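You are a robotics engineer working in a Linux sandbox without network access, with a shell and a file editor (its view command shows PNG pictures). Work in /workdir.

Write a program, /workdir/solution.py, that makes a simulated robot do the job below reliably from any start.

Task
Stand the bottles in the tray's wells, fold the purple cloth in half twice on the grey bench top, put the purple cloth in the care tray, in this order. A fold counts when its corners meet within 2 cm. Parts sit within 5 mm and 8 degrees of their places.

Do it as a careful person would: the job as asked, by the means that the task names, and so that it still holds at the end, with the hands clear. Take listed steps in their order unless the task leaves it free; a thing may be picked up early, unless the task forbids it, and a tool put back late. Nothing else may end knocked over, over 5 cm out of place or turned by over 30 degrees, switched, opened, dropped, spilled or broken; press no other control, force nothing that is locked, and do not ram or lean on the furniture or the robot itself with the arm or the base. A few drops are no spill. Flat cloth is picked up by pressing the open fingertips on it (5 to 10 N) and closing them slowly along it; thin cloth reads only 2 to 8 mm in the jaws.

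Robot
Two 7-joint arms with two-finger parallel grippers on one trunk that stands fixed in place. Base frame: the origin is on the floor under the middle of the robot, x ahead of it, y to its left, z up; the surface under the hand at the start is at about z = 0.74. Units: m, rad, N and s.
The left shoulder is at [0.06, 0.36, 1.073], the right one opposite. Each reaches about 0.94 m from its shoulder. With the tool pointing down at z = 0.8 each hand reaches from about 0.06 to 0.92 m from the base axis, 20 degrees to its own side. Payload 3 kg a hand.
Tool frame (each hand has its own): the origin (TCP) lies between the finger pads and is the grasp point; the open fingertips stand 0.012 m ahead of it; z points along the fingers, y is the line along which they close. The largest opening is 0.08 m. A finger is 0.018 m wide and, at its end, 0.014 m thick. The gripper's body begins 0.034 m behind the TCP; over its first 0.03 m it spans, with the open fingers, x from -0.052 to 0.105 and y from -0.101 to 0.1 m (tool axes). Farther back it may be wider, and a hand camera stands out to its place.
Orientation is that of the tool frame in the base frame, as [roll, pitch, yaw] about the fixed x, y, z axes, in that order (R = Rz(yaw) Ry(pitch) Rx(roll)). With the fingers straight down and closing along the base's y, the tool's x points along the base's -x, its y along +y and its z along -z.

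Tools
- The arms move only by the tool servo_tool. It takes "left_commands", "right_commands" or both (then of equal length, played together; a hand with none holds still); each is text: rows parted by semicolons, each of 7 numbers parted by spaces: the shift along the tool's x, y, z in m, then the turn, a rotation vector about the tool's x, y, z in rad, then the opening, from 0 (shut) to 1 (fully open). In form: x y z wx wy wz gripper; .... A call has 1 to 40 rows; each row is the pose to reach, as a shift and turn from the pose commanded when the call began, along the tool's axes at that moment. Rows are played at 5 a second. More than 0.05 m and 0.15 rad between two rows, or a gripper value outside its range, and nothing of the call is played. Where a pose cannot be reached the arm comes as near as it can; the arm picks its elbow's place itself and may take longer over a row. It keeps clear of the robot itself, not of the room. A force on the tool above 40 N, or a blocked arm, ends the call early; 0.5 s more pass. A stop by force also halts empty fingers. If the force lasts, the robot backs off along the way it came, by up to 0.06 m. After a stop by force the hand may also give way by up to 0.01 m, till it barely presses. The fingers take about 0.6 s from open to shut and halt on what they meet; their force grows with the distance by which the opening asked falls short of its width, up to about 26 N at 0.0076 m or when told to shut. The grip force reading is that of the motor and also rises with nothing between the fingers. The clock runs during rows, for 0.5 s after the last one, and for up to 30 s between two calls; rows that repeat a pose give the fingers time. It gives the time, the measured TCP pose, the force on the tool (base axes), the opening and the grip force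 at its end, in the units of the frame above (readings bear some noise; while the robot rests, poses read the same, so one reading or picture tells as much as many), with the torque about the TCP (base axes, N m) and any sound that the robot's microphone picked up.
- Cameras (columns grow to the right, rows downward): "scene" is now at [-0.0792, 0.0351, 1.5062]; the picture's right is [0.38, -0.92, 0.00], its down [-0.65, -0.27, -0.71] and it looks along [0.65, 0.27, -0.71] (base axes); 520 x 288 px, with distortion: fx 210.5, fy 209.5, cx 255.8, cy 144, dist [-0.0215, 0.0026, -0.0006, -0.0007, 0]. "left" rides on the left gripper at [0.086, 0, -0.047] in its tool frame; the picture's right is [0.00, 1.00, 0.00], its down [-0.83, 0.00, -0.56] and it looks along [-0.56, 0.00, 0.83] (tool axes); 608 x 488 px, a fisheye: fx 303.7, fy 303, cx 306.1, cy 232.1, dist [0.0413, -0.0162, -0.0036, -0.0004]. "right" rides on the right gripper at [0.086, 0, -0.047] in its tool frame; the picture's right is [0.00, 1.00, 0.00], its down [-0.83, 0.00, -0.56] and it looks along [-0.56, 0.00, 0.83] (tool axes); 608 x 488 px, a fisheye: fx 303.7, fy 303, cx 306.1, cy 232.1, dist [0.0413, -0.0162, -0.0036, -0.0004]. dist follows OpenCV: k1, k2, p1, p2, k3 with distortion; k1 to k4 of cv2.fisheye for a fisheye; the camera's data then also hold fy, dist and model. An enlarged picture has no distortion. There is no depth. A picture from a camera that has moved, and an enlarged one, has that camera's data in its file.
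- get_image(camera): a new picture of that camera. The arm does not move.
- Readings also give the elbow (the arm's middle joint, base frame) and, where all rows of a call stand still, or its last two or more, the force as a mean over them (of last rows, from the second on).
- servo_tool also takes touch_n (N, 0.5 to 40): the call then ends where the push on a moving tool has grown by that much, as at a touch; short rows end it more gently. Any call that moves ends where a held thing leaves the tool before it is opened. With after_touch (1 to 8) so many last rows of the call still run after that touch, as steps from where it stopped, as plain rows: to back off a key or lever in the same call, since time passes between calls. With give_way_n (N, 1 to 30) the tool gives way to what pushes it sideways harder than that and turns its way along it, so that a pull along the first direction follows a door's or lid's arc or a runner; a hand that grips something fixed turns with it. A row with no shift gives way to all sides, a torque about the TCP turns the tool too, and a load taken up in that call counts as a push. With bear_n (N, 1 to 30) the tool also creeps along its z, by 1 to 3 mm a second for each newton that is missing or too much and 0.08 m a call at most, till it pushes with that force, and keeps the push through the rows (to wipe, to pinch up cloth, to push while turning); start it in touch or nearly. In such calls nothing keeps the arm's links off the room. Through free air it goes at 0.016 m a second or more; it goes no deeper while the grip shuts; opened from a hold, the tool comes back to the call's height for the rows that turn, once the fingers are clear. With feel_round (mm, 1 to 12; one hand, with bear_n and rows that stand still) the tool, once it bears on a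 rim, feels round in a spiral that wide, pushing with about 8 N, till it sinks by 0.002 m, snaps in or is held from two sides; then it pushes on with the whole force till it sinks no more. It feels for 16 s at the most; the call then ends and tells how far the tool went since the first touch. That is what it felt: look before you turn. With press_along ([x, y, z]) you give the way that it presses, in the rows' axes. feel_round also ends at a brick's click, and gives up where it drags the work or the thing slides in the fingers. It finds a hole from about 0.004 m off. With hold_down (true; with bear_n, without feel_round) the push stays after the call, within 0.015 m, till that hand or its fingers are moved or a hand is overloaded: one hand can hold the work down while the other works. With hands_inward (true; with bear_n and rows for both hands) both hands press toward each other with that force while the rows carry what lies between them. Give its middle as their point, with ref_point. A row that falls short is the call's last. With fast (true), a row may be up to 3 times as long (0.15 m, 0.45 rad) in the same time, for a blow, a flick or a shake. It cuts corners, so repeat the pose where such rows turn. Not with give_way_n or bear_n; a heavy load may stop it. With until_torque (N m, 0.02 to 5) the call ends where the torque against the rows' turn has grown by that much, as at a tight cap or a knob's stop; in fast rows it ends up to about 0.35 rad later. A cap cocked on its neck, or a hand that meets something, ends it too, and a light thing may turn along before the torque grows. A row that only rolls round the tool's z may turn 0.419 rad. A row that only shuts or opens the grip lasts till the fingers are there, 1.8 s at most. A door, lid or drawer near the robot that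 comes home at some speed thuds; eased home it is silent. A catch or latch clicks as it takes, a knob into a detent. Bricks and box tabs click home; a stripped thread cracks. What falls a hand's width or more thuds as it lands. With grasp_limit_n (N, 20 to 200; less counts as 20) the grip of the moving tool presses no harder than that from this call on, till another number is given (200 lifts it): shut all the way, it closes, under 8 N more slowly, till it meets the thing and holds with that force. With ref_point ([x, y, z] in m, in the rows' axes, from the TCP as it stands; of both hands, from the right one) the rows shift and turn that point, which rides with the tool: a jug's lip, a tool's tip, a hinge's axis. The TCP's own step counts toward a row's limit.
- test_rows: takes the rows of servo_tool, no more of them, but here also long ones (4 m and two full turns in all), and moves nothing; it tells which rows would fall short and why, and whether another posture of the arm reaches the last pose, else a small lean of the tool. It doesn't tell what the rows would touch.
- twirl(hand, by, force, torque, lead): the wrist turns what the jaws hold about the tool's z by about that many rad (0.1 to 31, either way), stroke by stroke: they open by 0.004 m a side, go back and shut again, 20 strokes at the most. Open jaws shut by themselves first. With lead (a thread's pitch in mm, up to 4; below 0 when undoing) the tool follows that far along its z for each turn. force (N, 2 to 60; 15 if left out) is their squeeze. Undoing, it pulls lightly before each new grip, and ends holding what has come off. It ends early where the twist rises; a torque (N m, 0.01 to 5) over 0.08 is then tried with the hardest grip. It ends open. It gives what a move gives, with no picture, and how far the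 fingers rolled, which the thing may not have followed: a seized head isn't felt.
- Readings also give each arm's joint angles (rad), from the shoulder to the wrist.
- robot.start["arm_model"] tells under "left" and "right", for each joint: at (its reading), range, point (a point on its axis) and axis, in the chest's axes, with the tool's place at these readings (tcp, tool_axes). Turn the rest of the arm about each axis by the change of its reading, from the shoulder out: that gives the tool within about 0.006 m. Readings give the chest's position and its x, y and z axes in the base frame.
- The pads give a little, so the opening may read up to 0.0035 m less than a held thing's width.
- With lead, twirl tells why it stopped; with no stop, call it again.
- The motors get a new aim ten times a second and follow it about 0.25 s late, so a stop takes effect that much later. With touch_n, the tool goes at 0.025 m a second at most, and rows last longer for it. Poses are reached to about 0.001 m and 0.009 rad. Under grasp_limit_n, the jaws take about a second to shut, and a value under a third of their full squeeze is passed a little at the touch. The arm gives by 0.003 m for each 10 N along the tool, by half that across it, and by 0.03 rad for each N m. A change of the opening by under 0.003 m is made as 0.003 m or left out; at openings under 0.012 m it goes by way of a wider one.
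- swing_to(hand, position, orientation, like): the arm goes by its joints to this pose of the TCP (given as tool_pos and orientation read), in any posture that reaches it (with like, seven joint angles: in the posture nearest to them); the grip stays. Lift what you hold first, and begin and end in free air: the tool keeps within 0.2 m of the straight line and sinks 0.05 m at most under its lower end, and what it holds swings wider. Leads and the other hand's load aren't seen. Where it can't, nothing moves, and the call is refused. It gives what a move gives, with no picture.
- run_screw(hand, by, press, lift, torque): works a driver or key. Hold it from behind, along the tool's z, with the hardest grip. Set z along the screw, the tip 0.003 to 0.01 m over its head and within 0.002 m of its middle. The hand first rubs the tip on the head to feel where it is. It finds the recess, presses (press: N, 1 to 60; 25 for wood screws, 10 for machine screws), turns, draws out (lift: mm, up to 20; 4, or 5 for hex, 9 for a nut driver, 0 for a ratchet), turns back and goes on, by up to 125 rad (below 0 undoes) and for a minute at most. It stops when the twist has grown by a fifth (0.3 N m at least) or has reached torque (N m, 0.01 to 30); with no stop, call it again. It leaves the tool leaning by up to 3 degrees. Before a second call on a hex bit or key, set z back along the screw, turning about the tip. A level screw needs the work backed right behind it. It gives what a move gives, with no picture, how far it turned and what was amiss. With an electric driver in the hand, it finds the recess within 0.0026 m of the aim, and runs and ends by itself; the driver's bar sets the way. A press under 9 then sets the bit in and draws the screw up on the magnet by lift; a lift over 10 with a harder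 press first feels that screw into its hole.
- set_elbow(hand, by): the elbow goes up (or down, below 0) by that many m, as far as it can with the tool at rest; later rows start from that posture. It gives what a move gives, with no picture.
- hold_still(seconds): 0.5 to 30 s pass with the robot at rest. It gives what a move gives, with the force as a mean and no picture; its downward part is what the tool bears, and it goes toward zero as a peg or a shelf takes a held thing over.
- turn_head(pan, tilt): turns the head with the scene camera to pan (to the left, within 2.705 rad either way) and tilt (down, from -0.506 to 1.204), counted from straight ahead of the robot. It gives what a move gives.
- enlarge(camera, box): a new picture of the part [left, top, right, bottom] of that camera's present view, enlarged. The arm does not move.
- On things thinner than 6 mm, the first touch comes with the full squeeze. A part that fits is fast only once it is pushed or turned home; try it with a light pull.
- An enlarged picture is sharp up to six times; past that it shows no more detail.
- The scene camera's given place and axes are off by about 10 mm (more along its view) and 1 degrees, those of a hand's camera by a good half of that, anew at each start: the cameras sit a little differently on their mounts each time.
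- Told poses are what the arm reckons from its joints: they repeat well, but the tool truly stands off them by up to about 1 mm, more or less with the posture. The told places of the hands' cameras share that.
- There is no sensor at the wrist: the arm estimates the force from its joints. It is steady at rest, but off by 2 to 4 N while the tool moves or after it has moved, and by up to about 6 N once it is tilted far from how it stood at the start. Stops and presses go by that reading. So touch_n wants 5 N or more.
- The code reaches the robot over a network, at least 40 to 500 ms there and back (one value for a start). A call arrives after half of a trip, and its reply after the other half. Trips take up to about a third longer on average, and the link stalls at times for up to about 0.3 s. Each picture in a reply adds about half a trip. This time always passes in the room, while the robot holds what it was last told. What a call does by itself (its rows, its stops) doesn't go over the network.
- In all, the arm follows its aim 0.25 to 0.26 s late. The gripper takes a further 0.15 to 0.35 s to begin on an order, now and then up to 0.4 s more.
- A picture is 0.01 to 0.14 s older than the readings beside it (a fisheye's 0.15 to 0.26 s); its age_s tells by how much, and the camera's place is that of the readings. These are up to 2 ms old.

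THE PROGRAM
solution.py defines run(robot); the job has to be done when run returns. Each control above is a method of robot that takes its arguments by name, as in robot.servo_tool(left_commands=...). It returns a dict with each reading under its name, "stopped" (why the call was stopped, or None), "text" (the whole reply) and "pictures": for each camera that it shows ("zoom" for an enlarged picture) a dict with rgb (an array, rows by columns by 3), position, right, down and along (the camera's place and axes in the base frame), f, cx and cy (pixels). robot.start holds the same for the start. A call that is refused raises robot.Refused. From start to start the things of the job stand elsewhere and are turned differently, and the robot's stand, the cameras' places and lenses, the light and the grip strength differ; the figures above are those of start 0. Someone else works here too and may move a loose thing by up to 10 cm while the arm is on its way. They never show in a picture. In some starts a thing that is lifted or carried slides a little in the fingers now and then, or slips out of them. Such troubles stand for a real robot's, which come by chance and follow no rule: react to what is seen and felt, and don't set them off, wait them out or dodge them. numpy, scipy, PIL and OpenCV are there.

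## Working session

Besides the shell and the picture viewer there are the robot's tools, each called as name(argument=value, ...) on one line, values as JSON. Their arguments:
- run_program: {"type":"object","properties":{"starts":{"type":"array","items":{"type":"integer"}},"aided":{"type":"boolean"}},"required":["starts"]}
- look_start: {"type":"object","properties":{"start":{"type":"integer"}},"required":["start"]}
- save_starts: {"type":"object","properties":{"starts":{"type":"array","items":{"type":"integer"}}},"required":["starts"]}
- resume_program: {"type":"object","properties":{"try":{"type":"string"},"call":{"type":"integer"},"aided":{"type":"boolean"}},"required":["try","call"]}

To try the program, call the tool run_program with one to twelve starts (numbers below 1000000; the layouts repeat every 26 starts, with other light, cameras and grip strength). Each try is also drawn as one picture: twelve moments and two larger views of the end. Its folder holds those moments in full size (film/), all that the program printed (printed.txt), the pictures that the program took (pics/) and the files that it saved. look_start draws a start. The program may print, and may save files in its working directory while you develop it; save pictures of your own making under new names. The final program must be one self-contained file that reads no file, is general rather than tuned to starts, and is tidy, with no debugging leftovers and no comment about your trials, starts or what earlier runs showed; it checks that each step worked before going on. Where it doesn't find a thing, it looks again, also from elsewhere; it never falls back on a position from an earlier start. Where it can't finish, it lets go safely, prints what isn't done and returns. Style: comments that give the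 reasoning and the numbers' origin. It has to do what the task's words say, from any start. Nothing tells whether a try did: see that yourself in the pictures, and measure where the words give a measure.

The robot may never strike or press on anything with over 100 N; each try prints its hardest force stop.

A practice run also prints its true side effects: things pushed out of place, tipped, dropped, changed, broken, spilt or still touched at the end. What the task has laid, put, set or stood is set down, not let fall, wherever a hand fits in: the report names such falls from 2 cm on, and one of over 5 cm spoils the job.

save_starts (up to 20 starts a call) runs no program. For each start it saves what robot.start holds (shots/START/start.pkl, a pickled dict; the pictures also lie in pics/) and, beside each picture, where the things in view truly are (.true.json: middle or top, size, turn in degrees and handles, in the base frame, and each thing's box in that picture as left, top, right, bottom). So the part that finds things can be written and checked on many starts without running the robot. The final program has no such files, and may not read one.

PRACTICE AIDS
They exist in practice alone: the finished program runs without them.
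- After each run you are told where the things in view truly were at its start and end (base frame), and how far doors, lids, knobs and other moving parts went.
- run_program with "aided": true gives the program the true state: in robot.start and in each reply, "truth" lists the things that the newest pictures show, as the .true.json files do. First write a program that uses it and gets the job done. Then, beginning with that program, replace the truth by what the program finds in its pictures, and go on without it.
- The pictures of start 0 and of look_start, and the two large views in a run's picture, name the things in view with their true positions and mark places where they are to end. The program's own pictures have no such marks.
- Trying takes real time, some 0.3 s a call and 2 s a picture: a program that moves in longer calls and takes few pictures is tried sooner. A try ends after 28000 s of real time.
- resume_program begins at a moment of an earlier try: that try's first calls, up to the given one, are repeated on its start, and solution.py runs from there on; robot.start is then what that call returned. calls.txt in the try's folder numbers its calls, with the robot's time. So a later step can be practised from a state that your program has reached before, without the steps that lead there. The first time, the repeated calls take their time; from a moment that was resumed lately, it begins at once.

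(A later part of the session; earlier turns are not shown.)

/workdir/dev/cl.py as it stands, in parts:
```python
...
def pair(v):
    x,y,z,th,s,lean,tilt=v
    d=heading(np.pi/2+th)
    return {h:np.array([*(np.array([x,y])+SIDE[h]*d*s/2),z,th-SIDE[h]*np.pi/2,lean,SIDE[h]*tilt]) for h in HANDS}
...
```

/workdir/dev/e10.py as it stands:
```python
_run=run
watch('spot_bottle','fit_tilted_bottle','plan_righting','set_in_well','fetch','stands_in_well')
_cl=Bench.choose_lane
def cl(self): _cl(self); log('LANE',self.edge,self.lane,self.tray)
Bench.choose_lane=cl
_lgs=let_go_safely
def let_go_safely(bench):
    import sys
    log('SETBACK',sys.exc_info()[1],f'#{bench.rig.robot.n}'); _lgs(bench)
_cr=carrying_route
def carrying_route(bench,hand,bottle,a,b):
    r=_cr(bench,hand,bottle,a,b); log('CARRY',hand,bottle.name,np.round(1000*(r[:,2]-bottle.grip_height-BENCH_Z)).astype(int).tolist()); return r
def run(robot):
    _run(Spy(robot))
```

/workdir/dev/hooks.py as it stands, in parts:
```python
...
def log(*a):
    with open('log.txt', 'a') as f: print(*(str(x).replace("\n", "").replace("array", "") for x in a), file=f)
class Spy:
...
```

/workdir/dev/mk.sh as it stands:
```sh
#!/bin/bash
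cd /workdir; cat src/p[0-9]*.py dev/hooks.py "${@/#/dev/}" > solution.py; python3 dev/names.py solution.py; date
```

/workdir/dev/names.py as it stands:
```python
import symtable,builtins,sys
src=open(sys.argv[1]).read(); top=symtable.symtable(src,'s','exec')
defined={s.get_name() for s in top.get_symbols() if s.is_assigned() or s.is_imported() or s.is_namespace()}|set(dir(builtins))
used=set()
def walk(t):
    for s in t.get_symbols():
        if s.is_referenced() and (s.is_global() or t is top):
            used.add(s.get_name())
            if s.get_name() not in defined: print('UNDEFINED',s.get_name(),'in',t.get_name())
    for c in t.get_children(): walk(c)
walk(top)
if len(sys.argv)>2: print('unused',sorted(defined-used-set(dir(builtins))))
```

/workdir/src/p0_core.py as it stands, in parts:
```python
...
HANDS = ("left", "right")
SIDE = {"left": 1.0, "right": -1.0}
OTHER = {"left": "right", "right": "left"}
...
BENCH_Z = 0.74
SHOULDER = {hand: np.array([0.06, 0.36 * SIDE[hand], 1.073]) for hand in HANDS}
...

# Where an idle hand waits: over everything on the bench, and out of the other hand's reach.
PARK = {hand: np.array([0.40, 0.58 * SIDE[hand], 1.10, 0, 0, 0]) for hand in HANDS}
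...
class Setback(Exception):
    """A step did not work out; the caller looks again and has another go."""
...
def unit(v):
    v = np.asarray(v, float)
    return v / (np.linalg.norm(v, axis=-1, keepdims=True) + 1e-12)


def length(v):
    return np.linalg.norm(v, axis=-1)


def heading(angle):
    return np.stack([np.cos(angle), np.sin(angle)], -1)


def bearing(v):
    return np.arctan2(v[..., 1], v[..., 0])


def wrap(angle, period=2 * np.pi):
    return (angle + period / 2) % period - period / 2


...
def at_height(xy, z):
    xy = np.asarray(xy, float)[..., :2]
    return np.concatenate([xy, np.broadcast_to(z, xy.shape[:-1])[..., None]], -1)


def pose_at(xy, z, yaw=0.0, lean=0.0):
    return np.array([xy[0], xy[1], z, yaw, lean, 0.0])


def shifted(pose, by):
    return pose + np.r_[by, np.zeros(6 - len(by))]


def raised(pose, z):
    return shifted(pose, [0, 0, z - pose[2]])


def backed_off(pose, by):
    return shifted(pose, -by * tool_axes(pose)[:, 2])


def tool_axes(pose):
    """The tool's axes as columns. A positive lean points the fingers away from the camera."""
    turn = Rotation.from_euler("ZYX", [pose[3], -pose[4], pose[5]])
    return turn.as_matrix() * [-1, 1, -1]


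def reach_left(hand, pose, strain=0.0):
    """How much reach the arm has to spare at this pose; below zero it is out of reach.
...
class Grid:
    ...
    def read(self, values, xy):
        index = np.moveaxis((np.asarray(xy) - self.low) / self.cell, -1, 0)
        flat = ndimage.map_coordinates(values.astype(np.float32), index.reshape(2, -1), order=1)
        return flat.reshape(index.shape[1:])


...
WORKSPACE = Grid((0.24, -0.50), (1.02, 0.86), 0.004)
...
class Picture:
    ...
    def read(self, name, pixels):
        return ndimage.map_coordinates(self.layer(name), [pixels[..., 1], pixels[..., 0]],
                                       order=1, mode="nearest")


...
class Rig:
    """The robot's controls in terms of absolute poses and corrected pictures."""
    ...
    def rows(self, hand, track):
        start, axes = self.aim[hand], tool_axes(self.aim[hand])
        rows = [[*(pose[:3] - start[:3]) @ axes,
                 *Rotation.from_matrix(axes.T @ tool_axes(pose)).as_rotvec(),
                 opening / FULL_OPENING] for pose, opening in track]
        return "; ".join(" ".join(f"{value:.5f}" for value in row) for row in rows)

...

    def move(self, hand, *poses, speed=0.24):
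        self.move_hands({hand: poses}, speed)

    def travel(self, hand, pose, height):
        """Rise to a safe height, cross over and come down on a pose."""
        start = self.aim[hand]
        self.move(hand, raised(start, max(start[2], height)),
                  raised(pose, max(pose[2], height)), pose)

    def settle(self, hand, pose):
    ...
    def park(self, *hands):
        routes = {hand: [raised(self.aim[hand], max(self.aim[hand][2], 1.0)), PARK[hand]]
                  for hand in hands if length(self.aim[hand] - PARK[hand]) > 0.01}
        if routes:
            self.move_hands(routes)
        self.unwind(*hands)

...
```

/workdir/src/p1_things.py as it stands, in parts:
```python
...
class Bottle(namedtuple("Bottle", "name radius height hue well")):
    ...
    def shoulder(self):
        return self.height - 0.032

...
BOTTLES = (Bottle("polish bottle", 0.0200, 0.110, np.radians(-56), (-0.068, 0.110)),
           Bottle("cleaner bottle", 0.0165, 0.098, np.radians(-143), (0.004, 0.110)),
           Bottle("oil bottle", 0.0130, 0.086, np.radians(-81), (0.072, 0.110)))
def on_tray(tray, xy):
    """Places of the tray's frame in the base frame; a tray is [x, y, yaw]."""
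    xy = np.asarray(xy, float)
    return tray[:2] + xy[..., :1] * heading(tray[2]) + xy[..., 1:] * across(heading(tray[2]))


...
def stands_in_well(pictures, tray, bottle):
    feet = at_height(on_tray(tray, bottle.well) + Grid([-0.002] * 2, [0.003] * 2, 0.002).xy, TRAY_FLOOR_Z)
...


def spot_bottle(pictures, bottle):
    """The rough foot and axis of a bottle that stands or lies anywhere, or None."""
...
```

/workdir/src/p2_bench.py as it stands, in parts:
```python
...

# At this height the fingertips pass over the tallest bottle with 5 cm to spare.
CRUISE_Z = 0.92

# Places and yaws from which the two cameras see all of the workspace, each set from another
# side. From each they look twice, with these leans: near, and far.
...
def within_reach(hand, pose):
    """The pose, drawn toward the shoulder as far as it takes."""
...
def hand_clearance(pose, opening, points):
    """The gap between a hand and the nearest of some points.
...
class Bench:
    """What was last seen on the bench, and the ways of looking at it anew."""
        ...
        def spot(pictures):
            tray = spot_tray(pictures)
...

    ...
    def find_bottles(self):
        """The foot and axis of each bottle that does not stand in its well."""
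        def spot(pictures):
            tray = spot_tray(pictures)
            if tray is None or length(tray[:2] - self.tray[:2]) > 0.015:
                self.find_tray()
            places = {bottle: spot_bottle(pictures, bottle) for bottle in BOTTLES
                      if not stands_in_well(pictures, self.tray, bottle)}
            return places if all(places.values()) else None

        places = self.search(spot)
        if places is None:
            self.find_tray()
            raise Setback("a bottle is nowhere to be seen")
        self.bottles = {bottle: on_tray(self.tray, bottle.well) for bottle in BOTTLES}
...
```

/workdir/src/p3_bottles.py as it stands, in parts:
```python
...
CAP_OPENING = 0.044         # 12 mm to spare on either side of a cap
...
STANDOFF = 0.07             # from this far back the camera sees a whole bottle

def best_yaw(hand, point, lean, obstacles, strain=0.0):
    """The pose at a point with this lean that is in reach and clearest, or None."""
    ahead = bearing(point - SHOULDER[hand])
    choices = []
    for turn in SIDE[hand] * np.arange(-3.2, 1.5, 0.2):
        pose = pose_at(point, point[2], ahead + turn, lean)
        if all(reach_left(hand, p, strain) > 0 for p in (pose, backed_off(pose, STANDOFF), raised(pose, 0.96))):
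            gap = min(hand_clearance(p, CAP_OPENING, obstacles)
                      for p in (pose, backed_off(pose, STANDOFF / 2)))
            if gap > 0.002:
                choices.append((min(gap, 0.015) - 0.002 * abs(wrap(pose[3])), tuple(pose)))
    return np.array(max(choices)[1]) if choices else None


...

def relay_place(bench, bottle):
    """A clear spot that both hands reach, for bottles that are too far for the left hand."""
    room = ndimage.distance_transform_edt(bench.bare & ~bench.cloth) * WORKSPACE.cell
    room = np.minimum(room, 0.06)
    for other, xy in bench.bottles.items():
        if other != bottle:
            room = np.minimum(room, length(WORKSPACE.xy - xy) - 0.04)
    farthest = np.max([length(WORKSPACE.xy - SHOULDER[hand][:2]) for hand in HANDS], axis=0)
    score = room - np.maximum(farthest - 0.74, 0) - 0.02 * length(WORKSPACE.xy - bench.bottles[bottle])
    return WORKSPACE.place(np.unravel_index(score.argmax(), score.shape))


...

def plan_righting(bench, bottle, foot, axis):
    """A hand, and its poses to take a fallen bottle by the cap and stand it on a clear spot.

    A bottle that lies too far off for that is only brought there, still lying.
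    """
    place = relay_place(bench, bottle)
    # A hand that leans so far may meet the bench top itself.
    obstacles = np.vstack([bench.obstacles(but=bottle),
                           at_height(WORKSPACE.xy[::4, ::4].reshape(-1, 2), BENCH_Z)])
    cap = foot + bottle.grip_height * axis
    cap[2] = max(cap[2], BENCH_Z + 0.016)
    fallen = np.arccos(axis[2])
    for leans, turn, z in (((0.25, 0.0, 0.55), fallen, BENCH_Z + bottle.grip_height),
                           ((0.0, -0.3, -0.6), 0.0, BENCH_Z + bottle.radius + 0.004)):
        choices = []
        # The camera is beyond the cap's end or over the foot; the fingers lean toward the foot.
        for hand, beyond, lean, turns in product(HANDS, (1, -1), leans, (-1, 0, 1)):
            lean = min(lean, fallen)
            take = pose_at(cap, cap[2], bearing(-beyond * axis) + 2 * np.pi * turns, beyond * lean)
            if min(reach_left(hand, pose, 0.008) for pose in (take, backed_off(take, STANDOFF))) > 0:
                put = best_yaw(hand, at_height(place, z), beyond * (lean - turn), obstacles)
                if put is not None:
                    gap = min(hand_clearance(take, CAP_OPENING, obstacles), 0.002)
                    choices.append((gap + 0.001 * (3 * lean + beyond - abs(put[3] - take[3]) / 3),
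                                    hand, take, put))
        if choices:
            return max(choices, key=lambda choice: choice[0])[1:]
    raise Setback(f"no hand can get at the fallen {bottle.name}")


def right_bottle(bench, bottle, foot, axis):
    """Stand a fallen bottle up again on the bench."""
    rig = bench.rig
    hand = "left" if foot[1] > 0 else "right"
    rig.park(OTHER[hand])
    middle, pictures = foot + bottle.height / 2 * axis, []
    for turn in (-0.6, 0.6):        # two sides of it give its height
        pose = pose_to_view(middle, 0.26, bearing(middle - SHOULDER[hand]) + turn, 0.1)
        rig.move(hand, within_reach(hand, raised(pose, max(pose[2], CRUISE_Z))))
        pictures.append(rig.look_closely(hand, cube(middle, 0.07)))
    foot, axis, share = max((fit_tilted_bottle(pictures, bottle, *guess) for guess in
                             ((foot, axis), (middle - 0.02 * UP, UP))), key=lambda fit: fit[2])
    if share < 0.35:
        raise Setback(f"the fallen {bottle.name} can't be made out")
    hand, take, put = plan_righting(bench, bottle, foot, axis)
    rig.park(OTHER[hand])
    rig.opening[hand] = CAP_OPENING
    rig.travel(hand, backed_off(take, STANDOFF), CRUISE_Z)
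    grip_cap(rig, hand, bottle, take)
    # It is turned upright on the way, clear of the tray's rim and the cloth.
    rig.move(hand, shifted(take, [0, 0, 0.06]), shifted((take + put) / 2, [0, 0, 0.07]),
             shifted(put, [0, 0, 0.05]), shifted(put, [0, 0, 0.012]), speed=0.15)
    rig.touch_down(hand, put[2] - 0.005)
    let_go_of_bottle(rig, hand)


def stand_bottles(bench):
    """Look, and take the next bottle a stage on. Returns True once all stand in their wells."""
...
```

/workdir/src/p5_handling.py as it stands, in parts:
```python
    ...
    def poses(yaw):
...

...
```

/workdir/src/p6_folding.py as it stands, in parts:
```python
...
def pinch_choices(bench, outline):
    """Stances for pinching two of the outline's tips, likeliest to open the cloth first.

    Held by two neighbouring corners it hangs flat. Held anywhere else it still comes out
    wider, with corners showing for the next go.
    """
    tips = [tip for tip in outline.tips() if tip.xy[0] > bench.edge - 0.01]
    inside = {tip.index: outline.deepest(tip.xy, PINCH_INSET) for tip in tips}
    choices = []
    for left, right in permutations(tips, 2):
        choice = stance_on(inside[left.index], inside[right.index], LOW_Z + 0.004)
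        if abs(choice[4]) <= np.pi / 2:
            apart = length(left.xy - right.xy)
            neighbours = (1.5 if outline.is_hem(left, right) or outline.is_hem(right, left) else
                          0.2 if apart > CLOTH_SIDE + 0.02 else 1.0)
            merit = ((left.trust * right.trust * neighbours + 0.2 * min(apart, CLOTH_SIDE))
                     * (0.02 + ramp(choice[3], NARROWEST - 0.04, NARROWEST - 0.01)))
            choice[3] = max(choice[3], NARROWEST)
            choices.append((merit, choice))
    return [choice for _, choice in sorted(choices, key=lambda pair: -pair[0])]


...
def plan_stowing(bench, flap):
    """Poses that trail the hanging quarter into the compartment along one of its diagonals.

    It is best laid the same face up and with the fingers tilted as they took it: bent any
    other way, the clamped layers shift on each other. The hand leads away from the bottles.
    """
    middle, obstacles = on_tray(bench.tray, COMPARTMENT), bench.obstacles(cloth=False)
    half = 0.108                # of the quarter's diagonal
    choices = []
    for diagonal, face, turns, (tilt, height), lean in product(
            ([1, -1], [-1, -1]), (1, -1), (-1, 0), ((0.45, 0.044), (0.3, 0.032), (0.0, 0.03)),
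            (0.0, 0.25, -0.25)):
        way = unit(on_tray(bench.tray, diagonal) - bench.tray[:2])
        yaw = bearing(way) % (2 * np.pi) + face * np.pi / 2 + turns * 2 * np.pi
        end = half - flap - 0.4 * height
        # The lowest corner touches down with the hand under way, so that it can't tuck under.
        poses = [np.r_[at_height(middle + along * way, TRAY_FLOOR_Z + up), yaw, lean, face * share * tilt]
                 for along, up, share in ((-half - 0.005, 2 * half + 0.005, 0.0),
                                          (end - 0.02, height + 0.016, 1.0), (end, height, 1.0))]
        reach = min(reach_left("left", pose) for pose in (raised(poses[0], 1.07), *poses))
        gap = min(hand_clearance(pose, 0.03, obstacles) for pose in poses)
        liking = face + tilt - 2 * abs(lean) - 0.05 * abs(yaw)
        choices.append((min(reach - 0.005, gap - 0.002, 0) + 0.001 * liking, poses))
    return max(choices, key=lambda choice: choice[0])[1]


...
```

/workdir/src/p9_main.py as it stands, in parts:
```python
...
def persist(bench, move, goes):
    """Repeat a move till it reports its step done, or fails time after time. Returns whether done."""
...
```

run_program(starts=[22])

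```text
start 22: the program ran to its end; ended at 396 s after 108 calls; force stops 0; side effects: none; picture: runs/057_start22/film.png
truly, at the start (base frame, m): care tray middle [0.672, 0.44, 0.755], turned 10.0 degrees; polish bottle middle [0.783, -0.156, 0.795], turned -136.0 degrees; cleaner bottle middle [0.86, -0.039, 0.789], turned 19.0 degrees; oil bottle middle [0.783, -0.073, 0.783], turned 70.0 degrees; purple cloth middle [0.657, 0.085, 0.757], its own corners [[0.558, 0.098, 0.747], [0.584, 0.026, 0.744], [0.706, 0.096, 0.755], [0.64, 0.175, 0.741]], 23% lying open; tray top [0.677, 0.412, 0.745], turned 10.0 degrees; red plug middle [0.581, -0.225, 0.746], turned -90.0 degrees; red plug middle [0.581, -0.265, 0.746], turned -90.0 degrees; red lead middle [0.681, -0.245, 0.743]; yellow plug middle [0.581, -0.31, 0.746], turned -90.0 degrees; yellow plug middle [0.581, -0.35, 0.746], turned -90.0 degrees; yellow lead middle [0.68, -0.33, 0.743]
truly, at the end (base frame, m): care tray middle [0.672, 0.44, 0.755], turned 10.0 degrees; polish bottle middle [0.783, -0.156, 0.795], turned -136.0 degrees; cleaner bottle middle [0.86, -0.039, 0.789], turned 19.0 degrees; oil bottle middle [0.783, -0.073, 0.783], turned 70.0 degrees; purple cloth middle [0.657, 0.085, 0.757], its own corners [[0.558, 0.098, 0.747], [0.584, 0.026, 0.744], [0.706, 0.096, 0.755], [0.64, 0.175, 0.741]], 23% lying open; tray top [0.677, 0.412, 0.745], turned 10.0 degrees; red plug middle [0.581, -0.225, 0.746], turned -90.0 degrees; red plug middle [0.581, -0.265, 0.746], turned -90.0 degrees; yellow plug middle [0.581, -0.31, 0.746], turned -90.0 degrees; yellow plug middle [0.581, -0.35, 0.746], turned -90.0 degrees; red lead middle [0.681, -0.245, 0.743]; yellow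 lead middle [0.68, -0.33, 0.743]; orange plug middle [0.54, -0.46, 0.746], turned -180.0 degrees; orange plug middle [0.58, -0.46, 0.746], turned -180.0 degrees; orange lead middle [0.56, -0.56, 0.743]; modular synthesizer middle [0.72, -0.535, 0.772], turned -90.0 degrees
```

```bash
cd /workdir && grep -v '^  #' runs/057_start22/log.txt | cut -c1-900 | grep -v -E '^(view|off)' ; grep -E '^off' runs/057_start22/log.txt | head -6; grep -E '^view' runs/057_start22/log.txt | head -8
```

```text
TEST {'stopped': None, 'text': 'every row is in reach', 'every row is in reach': ''}
TEST {'stopped': None, 'text': 'left hand would fall short: row 2, 3 (row 2: the arm is stretched; short by 0.399 m and 0.628 rad; another posture of the arm reaches the last pose)', 'left hand would fall short': 'row 2, 3 (row 2: the arm is stretched; short by 0.399 m and 0.628 rad; another posture of the arm reaches the last pose)'}
TEST {'stopped': None, 'text': 'left hand would fall short: row 3 (row 3: joint 7 at its end (1 is at the shoulder); short by 0.0 m and 0.419 rad; another posture of the arm reaches the last pose)', 'left hand would fall short': 'row 3 (row 3: joint 7 at its end (1 is at the shoulder); short by 0.0 m and 0.419 rad; another posture of the arm reaches the last pose)'}
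CASE 0.3 0 0.12
ready [-0.81, 0.66, 1.33, 2.6, -1.09, 0.53, -0.14] [-0.82, 0.67, 1.33, 2.6, -1.08, 0.52, -0.15]
tilted [-0.32, 0.48, 1.16, 2.76, -2.17, 0.8, 1.25] [-0.32, 0.48, 1.16, 2.76, -2.16, 0.81, 1.25]
low [-0.18, 0.65, 0.97, 2.72, -2.3, 0.93, 1.3] [-0.18, 0.65, 0.97, 2.71, -2.3, 0.93, 1.3]
end [-0.6, 0.82, 1.11, 2.14, -0.9, 0.7, -0.5] [-0.6, 0.82, 1.11, 2.14, -0.9, 0.7, -0.5]
CASE 0.3 0 0.245
ready [-1.0, 0.61, 1.47, 2.65, -1.03, 0.72, -0.22] [-0.99, 0.62, 1.47, 2.65, -1.04, 0.73, -0.21]
tilted [-0.49, 0.38, 1.25, 2.86, -2.02, 0.8, 1.05] [-0.49, 0.38, 1.25, 2.86, -2.02, 0.8, 1.04]
low [-0.3, 0.6, 1.01, 2.81, -2.17, 0.97, 1.1] [-0.29, 0.59, 1.0, 2.81, -2.17, 0.96, 1.1]
end [0.87, -0.05, -0.19, 2.81, -0.03, 0.38, -0.86] [0.87, -0.05, -0.19, 2.81, -0.02, 0.38, -0.87]
CASE 0.3 -0.03 0.12
ready [-0.7, 0.7, 1.3, 2.53, -1.1, 0.56, -0.09] [-0.96, 0.74, 1.39, 2.64, -1.17, 0.59, -0.15]
tilted [-0.18, 0.49, 1.09, 2.69, -2.09, 0.81, 1.24] [-0.54, 0.56, 1.26, 2.84, -2.24, 0.87, 1.2]
low [-0.07, 0.67, 0.95, 2.64, -2.22, 0.93, 1.28] [-0.36, 0.71, 1.03, 2.79, -2.38, 0.99, 1.24]
end [-0.51, 0.84, 1.09, 2.09, -0.9, 0.71, -0.46] [-0.71, 0.85, 1.16, 2.18, -0.96, 0.72, -0.51]
CASE 0.3 -0.03 0.245
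ready [-0.86, 0.63, 1.42, 2.59, -1.03, 0.74, -0.16] [-1.14, 0.87, 1.52, 2.68, -1.25, 0.94, -0.16]
tilted [-0.36, 0.43, 1.2, 2.8, -1.95, 0.85, 1.02] [-1.4, -0.15, 2.22, 2.85, -2.16, 0.38, 1.41]
low [-0.19, 0.62, 0.99, 2.74, -2.1, 0.99, 1.09] [-1.5, -0.41, 2.43, 2.74, -2.35, 0.34, 1.79]
end [0.39, -0.0, 0.35, 2.75, 0.01, 0.4, -0.83] [-1.37, 0.24, 1.85, 2.83, -0.58, 0.44, -0.55]
CASE 0.3 0.04 0.12
ready [-1.0, 0.72, 1.4, 2.66, -1.15, 0.57, -0.18] [-0.66, 0.71, 1.28, 2.51, -1.1, 0.56, -0.07]
tilted [-0.58, 0.55, 1.27, 2.86, -2.27, 0.87, 1.2] [-0.14, 0.5, 1.07, 2.67, -2.07, 0.81, 1.23]
low [-0.38, 0.7, 1.03, 2.81, -2.4, 0.98, 1.25] [-0.03, 0.67, 0.93, 2.62, -2.19, 0.92, 1.28]
end [-0.73, 0.83, 1.16, 2.2, -0.93, 0.7, -0.55] [-0.49, 0.87, 1.1, 2.06, -0.92, 0.73, -0.44]
CASE 0.3 0.04 0.245
ready [-1.18, 0.83, 1.53, 2.7, -1.23, 0.9, -0.19] [-0.83, 0.68, 1.41, 2.57, -1.06, 0.78, -0.12]
tilted [-1.45, -0.13, 2.24, 2.87, -2.2, 0.4, 1.41] [-0.33, 0.45, 1.19, 2.78, -1.93, 0.87, 1.01]
low [-1.53, -0.4, 2.44, 2.76, -2.4, 0.36, 1.82] [-0.17, 0.64, 0.99, 2.72, -2.08, 1.0, 1.08]
end [-1.43, 0.26, 1.88, 2.85, -0.61, 0.44, -0.55] [-0.83, 0.46, 1.45, 2.66, -0.88, 0.61, -0.19]
CASE 0.35 0.08 0.12
ready [-1.14, 1.06, 1.43, 2.57, -1.33, 0.88, -0.25] [-0.51, 0.82, 1.21, 2.3, -1.08, 0.67, -0.11]
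tilted [-1.01, 0.97, 1.26, 2.89, -2.45, 1.04, 0.75] [-0.07, 0.58, 0.97, 2.5, -2.04, 0.79, 1.1]
low [-0.87, 1.03, 1.07, 2.83, -2.59, 1.09, 0.82] [0.01, 0.73, 0.87, 2.45, -2.16, 0.87, 1.16]
end [-0.86, 1.14, 1.3, 2.06, -1.17, 0.97, -0.56] [-0.34, 0.98, 1.05, 1.81, -0.92, 0.83, -0.48]
CASE 0.35 0.08 0.245
ready [-1.22, 0.69, 1.47, 2.63, -1.1, 0.79, -0.42] [-0.6, 0.7, 1.25, 2.37, -1.0, 0.81, -0.18]
tilted [-1.03, 0.54, 1.33, 2.93, -2.32, 0.83, 0.82] [-0.18, 0.5, 1.02, 2.61, -1.9, 0.84, 0.91]
low [-0.8, 0.69, 1.05, 2.87, -2.46, 0.96, 0.87] [-0.08, 0.66, 0.9, 2.56, -2.03, 0.93, 0.98]
end [0.76, -0.05, -0.33, 2.81, -0.05, 0.38, -1.11] [-0.52, 0.47, 1.18, 2.47, -0.78, 0.64, -0.27]
CASE 0.45 0.0 0.12
ready [-0.67, 0.89, 1.19, 2.18, -1.02, 0.75, -0.41] [-0.67, 0.89, 1.19, 2.19, -1.02, 0.75, -0.41]
tilted [-0.43, 0.66, 0.99, 2.47, -2.24, 0.68, 0.92] [-0.43, 0.66, 0.99, 2.47, -2.24, 0.68, 0.92]
low [-0.44, 0.61, 1.0, 2.48, -2.21, 0.65, 0.92] [-0.44, 0.61, 1.0, 2.48, -2.21, 0.65, 0.92]
end [-0.39, 1.08, 1.03, 1.58, -0.87, 0.94, -0.74] [-0.39, 1.09, 1.04, 1.57, -0.87, 0.96, -0.74]
CASE 0.45 0.0 0.245
ready [-0.74, 0.8, 1.22, 2.23, -1.03, 0.9, -0.43] [-0.75, 0.8, 1.22, 2.23, -1.03, 0.9, -0.43]
tilted [-0.56, 0.59, 1.04, 2.57, -2.12, 0.76, 0.71] [-0.56, 0.59, 1.04, 2.57, -2.12, 0.75, 0.7]
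low [-0.58, 0.56, 1.07, 2.58, -2.09, 0.73, 0.69] [-0.59, 0.55, 1.07, 2.58, -2.09, 0.73, 0.68]
end [-0.71, 0.61, 1.16, 2.34, -0.89, 0.75, -0.46] [-0.71, 0.62, 1.16, 2.34, -0.89, 0.75, -0.47]
CASE 0.45 -0.08 0.12
ready [-0.44, 0.94, 1.14, 2.03, -1.02, 0.78, -0.32] [-0.99, 1.12, 1.36, 2.28, -1.25, 0.95, -0.42]
tilted [-0.13, 0.69, 0.88, 2.31, -2.07, 0.7, 0.9] [-1.0, 1.03, 1.2, 2.65, -2.4, 0.9, 0.56]
low [-0.15, 0.66, 0.91, 2.32, -2.04, 0.7, 0.88] [-1.01, 1.0, 1.24, 2.66, -2.37, 0.88, 0.55]
end [-0.2, 1.16, 1.03, 1.38, -0.88, 1.01, -0.68] [-0.67, 1.25, 1.26, 1.68, -1.13, 1.09, -0.72]
CASE 0.45 -0.08 0.245
ready [-0.5, 0.83, 1.14, 2.08, -1.0, 0.93, -0.34] [-0.99, 0.79, 1.28, 2.33, -1.07, 0.89, -0.54]
tilted [-0.25, 0.61, 0.93, 2.42, -1.95, 0.78, 0.7] [-0.94, 0.64, 1.15, 2.68, -2.3, 0.74, 0.61]
low [-0.27, 0.58, 0.95, 2.43, -1.92, 0.77, 0.69] [-0.97, 0.61, 1.19, 2.69, -2.26, 0.72, 0.6]
end [-0.45, 0.67, 1.07, 2.19, -0.86, 0.8, -0.38] [-1.0, 0.61, 1.26, 2.44, -0.94, 0.74, -0.57]
off [-0.    -0.    -0.     0.    -0.    -0.002]
off [ 0.    -0.     0.    -0.001 -0.    -0.002]
off [([-0.   , -0.   ,  0.   ,  0.   , -0.002,  0.002]), ([-0.001, -0.   , -0.   ,  0.002,  0.001,  0.002])]
off [-0.     0.     0.     0.002  0.002  0.   ]
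off [-0.     0.     0.    -0.003 -0.002  0.002]
off [([0.   , 0.   , 0.001, 0.002, 0.002, 0.   ]), ([-0.   ,  0.   ,  0.   ,  0.002, -0.   , -0.001])]
view [0.3, 0.13, 0.39, 1.92, 0.12, 1.31, 0.65] [-0.04, -0.52, -0.48, 2.46, -0.25, 1.17, -0.36]
view2 [0.3, 0.13, 0.39, 1.92, 0.12, 1.31, 0.65] [-0.22, -0.49, -0.32, 2.46, -0.16, 1.15, -0.44]
view [-0.48, 0.33, 1.25, 1.92, -0.14, 1.31, 0.84] [-2.52, 0.9, 2.18, 2.41, -0.71, 1.41, 0.04]
view2 [0.56, 0.12, 0.11, 1.91, 0.15, 1.31, 0.62] [-0.18, -0.5, -0.36, 2.46, -0.18, 1.15, -0.42]
view [0.82, 0.18, -0.12, 1.84, 0.2, 1.33, 0.63] [0.03, -0.54, -0.53, 2.45, -0.28, 1.18, -0.33]
view2 [0.82, 0.18, -0.12, 1.84, 0.2, 1.33, 0.63] [-0.06, -0.52, -0.46, 2.46, -0.24, 1.17, -0.37]
view [-0.34, 0.4, 1.18, 1.84, -0.18, 1.33, 0.9] [-2.51, 0.92, 2.18, 2.41, -0.72, 1.43, 0.05]
view2 [0.64, 0.18, 0.08, 1.84, 0.16, 1.32, 0.65] [-0.17, -0.49, -0.36, 2.46, -0.18, 1.15, -0.42]
```

```bash
cd /workdir && python3 - <<'EOF'
def sub(f,a,b,n=1):
    s=open(f).read(); assert s.count(a)>=1,(f,a); assert n!=1 or s.count(a)==1,(f,a,s.count(a)); open(f,'w').write(s.replace(a,b))
f='src/p0_core.py'
sub(f,'''    def move(self, hand, *poses, speed=0.24):
''','''    def can_follow(self, hand, poses):
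        """Whether the arm, from the posture it is in, would get through all of these poses."""
        track, at = [], self.aim[hand]
        for pose in poses:
            count = int(max(length((pose - at)[:3]) / 0.2, length((pose - at)[3:]) / 0.5)) + 1
            track += [(at + (pose - at) * (i + 1) / count, 0.0) for i in range(count)]
            at = pose
        reply = self.robot.test_rows(**{hand + "_commands": self.rows(hand, track[:40])})
        return "fall short" not in reply["text"]

    def move(self, hand, *poses, speed=0.24):
''')
sub(f,'''    def travel(self, hand, pose, height):
        """Rise to a safe height, cross over and come down on a pose."""
        start = self.aim[hand]
        self.move(hand, raised(start, max(start[2], height)),
                  raised(pose, max(pose[2], height)), pose)
''','''    def way_to(self, hand, pose):
        """Poses that rise to a safe height, cross over and come down on a pose."""
        return [raised(p, max(p[2], CRUISE_Z)) for p in (self.aim[hand], pose)] + [pose]

    def travel(self, hand, pose):
        self.move(hand, *self.way_to(hand, pose))
''')
sub(f,'''# Where an idle hand waits''','''# At this height the fingertips pass over the tallest bottle with 5 cm to spare.
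CRUISE_Z = 0.92

# Where an idle hand waits''')
f='src/p2_bench.py'
sub(f,'''# At this height the fingertips pass over the tallest bottle with 5 cm to spare.
CRUISE_Z = 0.92

''','')
sub(f,'''            places = {bottle: spot_bottle(pictures, bottle) for bottle in BOTTLES
                      if not stands_in_well(pictures, self.tray, bottle)}
            return places if all(places.values()) else None
''','''            places = {bottle: spot_bottle(pictures, bottle) for bottle in BOTTLES
                      if not stands_in_well(pictures, self.tray, bottle)}
            if not all(places.values()):
                return None
            # Upright and so near to its well's middle, a bottle can only be in it.
            return {bottle: (foot, axis) for bottle, (foot, axis) in places.items()
                    if axis[2] < 0.5 or length(foot[:2] - on_tray(self.tray, bottle.well)) > 0.008}
''')
import re,glob
for f in glob.glob('src/*.py'):
    s=open(f).read(); t=re.sub(r'(\.travel\(.*), CRUISE_Z\)',r'\1)',s)
    if t!=s: open(f,'w').write(t)
f='src/p3_bottles.py'
s=open(f).read()
a=s.index('def best_yaw'); b=s.index('def relay_place')
s=s[:a]+'''def poses_round(hand, point, lean, obstacles, strain=0.0):
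    """The poses at a point with this lean that are in reach and clear, the best first."""
    ahead = bearing(point - SHOULDER[hand])
    choices = []
    for turn in SIDE[hand] * np.arange(-3.2, 1.5, 0.2):
        pose = pose_at(point, point[2], ahead + turn, lean)
        near = (pose, backed_off(pose, STANDOFF), raised(pose, 0.96))
        if all(reach_left(hand, p, strain) > 0 for p in near):
            gap = min(hand_clearance(p, CAP_OPENING, obstacles)
                      for p in (pose, backed_off(pose, STANDOFF / 2)))
            if gap > 0.002:
                choices.append((min(gap, 0.015) - 0.002 * abs(wrap(pose[3])), pose))
    return ranked(choices)


def plan_carry(bench, hand, bottle, start, goal, floor):
    """Poses to take a bottle by its cap and to set it down, as upright as reach allows.

    A bottle is round, so the hand may turn on the way; only its lean has to stay.
    """
    obstacles = bench.obstacles(but=bottle)
    start, goal = at_height(start, BENCH_Z + bottle.grip_height), at_height(goal, floor + bottle.grip_height)
    for strain, lean in product((0.0, 0.008, 0.015), (0.0, 0.25, 0.45, -0.45, 0.65, -0.65, 0.9, -0.9)):
        takes = poses_round(hand, start, lean, obstacles, strain)
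        puts = takes and poses_round(hand, goal, lean, obstacles)
        if puts:
            return takes[0], puts[0]
    return None


'''+s[b:]
a=s.index('def plan_righting'); b=s.index('def right_bottle')
s=s[:a]+'''def righting_route(take, put):
    """Lift a fallen bottle over the tray's rim, swing it round to its new place, and tip it up."""
    high = max(take[2] + 0.06, put[2] + 0.015)
    return [raised(take, high), pose_at(put, high, put[3], take[4]), raised(put, high),
            shifted(put, [0, 0, 0.012])]


def plan_righting(bench, bottle, foot, axis):
    """A hand, and its poses to take a fallen bottle by the cap and stand it on a clear spot.

    A bottle that lies too far off for that is only brought there, still lying.
    """
    rig, place = bench.rig, relay_place(bench, bottle)
    # A hand that leans so far may meet the bench top itself.
    obstacles = np.vstack([bench.obstacles(but=bottle),
                           at_height(WORKSPACE.xy[::4, ::4].reshape(-1, 2), BENCH_Z)])
    cap = foot + bottle.grip_height * axis
    cap[2] = max(cap[2], BENCH_Z + 0.016)
    fallen = np.arccos(axis[2])
    for leans, turn, z in (((0.25, 0.0, 0.55), fallen, BENCH_Z + bottle.grip_height),
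                           ((0.0, -0.3, -0.6), 0.0, BENCH_Z + bottle.radius + 0.004)):
        choices = []
        # The camera is beyond the cap's end or over the foot; the fingers lean toward the foot.
        for hand, beyond, lean, turns in product(HANDS, (1, -1), leans, (-1, 0, 1)):
            lean = min(lean, fallen)
            take = pose_at(cap, cap[2], bearing(-beyond * axis) + 2 * np.pi * turns, beyond * lean)
            if min(reach_left(hand, pose, 0.008) for pose in (take, backed_off(take, STANDOFF))) > 0:
                gap = min(hand_clearance(take, CAP_OPENING, obstacles), 0.002)
                for put in poses_round(hand, at_height(place, z), beyond * (lean - turn), obstacles)[::2]:
                    # The wrist has most to spare with the fingers pointing away from the shoulder.
                    outward = tool_axes(put)[:2, 2] @ unit(place - SHOULDER[hand][:2])
                    liking = 3 * lean + beyond + outward - abs(put[3] - take[3]) / 3
                    choices.append((gap + 0.001 * liking, (hand, take, put)))
        for hand, take, put in ranked(choices)[:20]:
            way = rig.way_to(hand, backed_off(take, STANDOFF))
            if rig.can_follow(hand, [*way, take, *righting_route(take, put), backed_off(put, STANDOFF)]):
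                return hand, take, put
    raise Setback(f"no hand can get at the fallen {bottle.name}")


'''+s[b:]
open(f,'w').write(s)
sub(f,'''    hand, take, put = plan_righting(bench, bottle, foot, axis)
    rig.park(OTHER[hand])
''','''    rig.park(hand)
    hand, take, put = plan_righting(bench, bottle, foot, axis)
''')
sub(f,'''    # It is turned upright on the way, clear of the tray's rim and the cloth.
    rig.move(hand, shifted(take, [0, 0, 0.06]), shifted((take + put) / 2, [0, 0, 0.07]),
             shifted(put, [0, 0, 0.05]), shifted(put, [0, 0, 0.012]), speed=0.15)
''','''    rig.move(hand, *righting_route(take, put), speed=0.15)
''')
f='src/p0_core.py'
sub(f,'''def pose_at(xy''','''def ranked(choices):
    """The things of some (merit, thing) pairs, the best first."""
    return [thing for _, thing in sorted(choices, key=lambda choice: -choice[0])]


def pose_at(xy''')
f='src/p6_folding.py'
sub(f,'''    return [choice for _, choice in sorted(choices, key=lambda pair: -pair[0])]
''','''    return ranked(choices)
''')
sub(f,'''    return max(choices, key=lambda choice: choice[0])[1]
''','''    return ranked(choices)[0]
''')
EOF
grep -n "travel(" src/*.py; cat dev/e9.py; cat dev/e7.py | head -40
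```

```text
src/p0_core.py:382:    def travel(self, hand, pose):
src/p2_bench.py:69:        self.rig.travel("left", within_reach("left", view))
src/p3_bottles.py:102:    rig.travel(hand, backed_off(pose, STANDOFF))
src/p3_bottles.py:222:    rig.travel(hand, backed_off(take, STANDOFF))
src/p5_handling.py:128:    rig.travel(hand, raised(start, LOW_Z + 0.004))
src/p5_handling.py:143:    rig.travel(hand, raised(start, LOW_Z + 0.012))
def shot(rig,bench,name):
    mid=at_height(on_tray(bench.tray,COMPARTMENT),0.84)
    p=rig.look_closely('right',cube(mid,[0.13,0.13,0.13]))
    cv2.imwrite(name,np.clip(p.data['rgb'][...,::-1]*(200/p.grey.mean()),0,255).astype(np.uint8))
def stow(bench, corner):
    rig = bench.rig
    route = plan_stowing(bench, bench.edge + 0.002 - corner[0])
    log('ROUTE',route)
    ready = pose_at([bench.edge + 0.08, corner[1]], 0.85, -np.pi / 2)
    rig.travel("left", ready, CRUISE_Z)
    take_overhang(bench, {"left": ready + [0, 0, 0, 0, 0, EDGE_TILT]})
    rig.move("left", raised(ready, 0.97), speed=0.12)
    rig.move("left", raised(rig.aim["left"], 1.07), raised(route[0], 1.07), speed=0.16)
    mid=at_height(on_tray(bench.tray,COMPARTMENT),0.82)
    rig.move('right',pose_to_view(mid,0.42,0.9,0.9))
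    k=0
    a,b=route[0],route[1]
    for q in [a,a+0.15*(b-a),a+0.35*(b-a),a+0.6*(b-a),b,route[2]]:
        rig.move("left", q, speed=0.09); shot(rig,bench,f'snap00x{k}.png'); k+=1
    let_go_of_cloth(rig, "left")
def run(robot):
    for l in robot.start['text'].splitlines():
        if 'reach' in l or 'joint' in l or 'elbow' in l: print(l[:300])
    rig=Rig(Spy(robot)); rig.opening={h:0.0 for h in HANDS}
    for h in HANDS:
        rig.look(h); p=rig.look_closely(h,cube(rig.pose(h)[:3],[0.025,0.025,0.025]))
        cv2.imwrite(f'snap{h}.png',np.clip(p.data['rgb'][...,::-1]*1.7,0,255).astype(np.uint8))
    print([j['range'] for j in robot.start['arm_model']['left']['joints']] if 'arm_model' in robot.start else '')
```

```bash
cd /workdir && cat > dev/e12.py <<'EOF'
# knock the bottles over on some layouts, then do the bottle step only
_full=run
KNOCK={(0.689,0.408):(0.3,2.0,-1.6),(0.691,0.418):(3.0,-2.2,1.2),(0.669,0.377):(1.6,0.0,3.1),(0.622,0.476):(-1.5,2.6,-0.6)}
def run(robot):
    c=[t for t in robot.start['truth'] if t['name']=='care tray'][0]['centre']
    K=[v for k,v in KNOCK.items() if length(np.array(k)-c[:2])<0.002]
    if not K: return _full(robot)
    rig=Rig(Spy(robot)); bench=Bench(rig)
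    persist(bench,bench.survey,3)
    places=bench.find_bottles()
    for (b,(foot,axis)),a in zip(places.items(),K[0]):
        hand='left' if foot[1]>0.05 else 'right'
        try:
            rig.park(OTHER[hand]); rig.opening[hand]=0.0
            yaw=bearing(foot-SHOULDER[hand]); z=BENCH_Z+b.height-0.004
            p=pose_at(foot[:2]-0.035*heading(a),z,yaw,0.3); q=pose_at(foot[:2]+0.04*heading(a),z,yaw,0.3)
            if min(reach_left(hand,x) for x in (p,q,raised(p,0.92)))<0: log('NOKNOCK',b.name); continue
            rig.travel(hand,p); rig.move(hand,q,speed=0.08); rig.move(hand,within_reach(hand,raised(q,0.95))); rig.opening[hand]=0.08
            log('KNOCKED',b.name)
        except Setback as e: log('KNOCKFAIL',e); let_go_safely(bench)
    print(persist(bench,lambda: stand_bottles(bench),40)); rig.park(*HANDS)
EOF
sed -i 's/^watch(.spot_bottle.,/watch("held_bottle","spot_bottle",/' dev/e10.py
cat >> dev/e10.py <<'EOF'
_cf=Rig.can_follow
def cf(self,hand,poses):
    r=_cf(self,hand,poses); log('CAN',hand,r,poses[3],poses[-2]); return r
Rig.can_follow=cf
EOF
dev/mk.sh h2.py e10.py e12.py
```

```text
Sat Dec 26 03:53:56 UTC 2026
```

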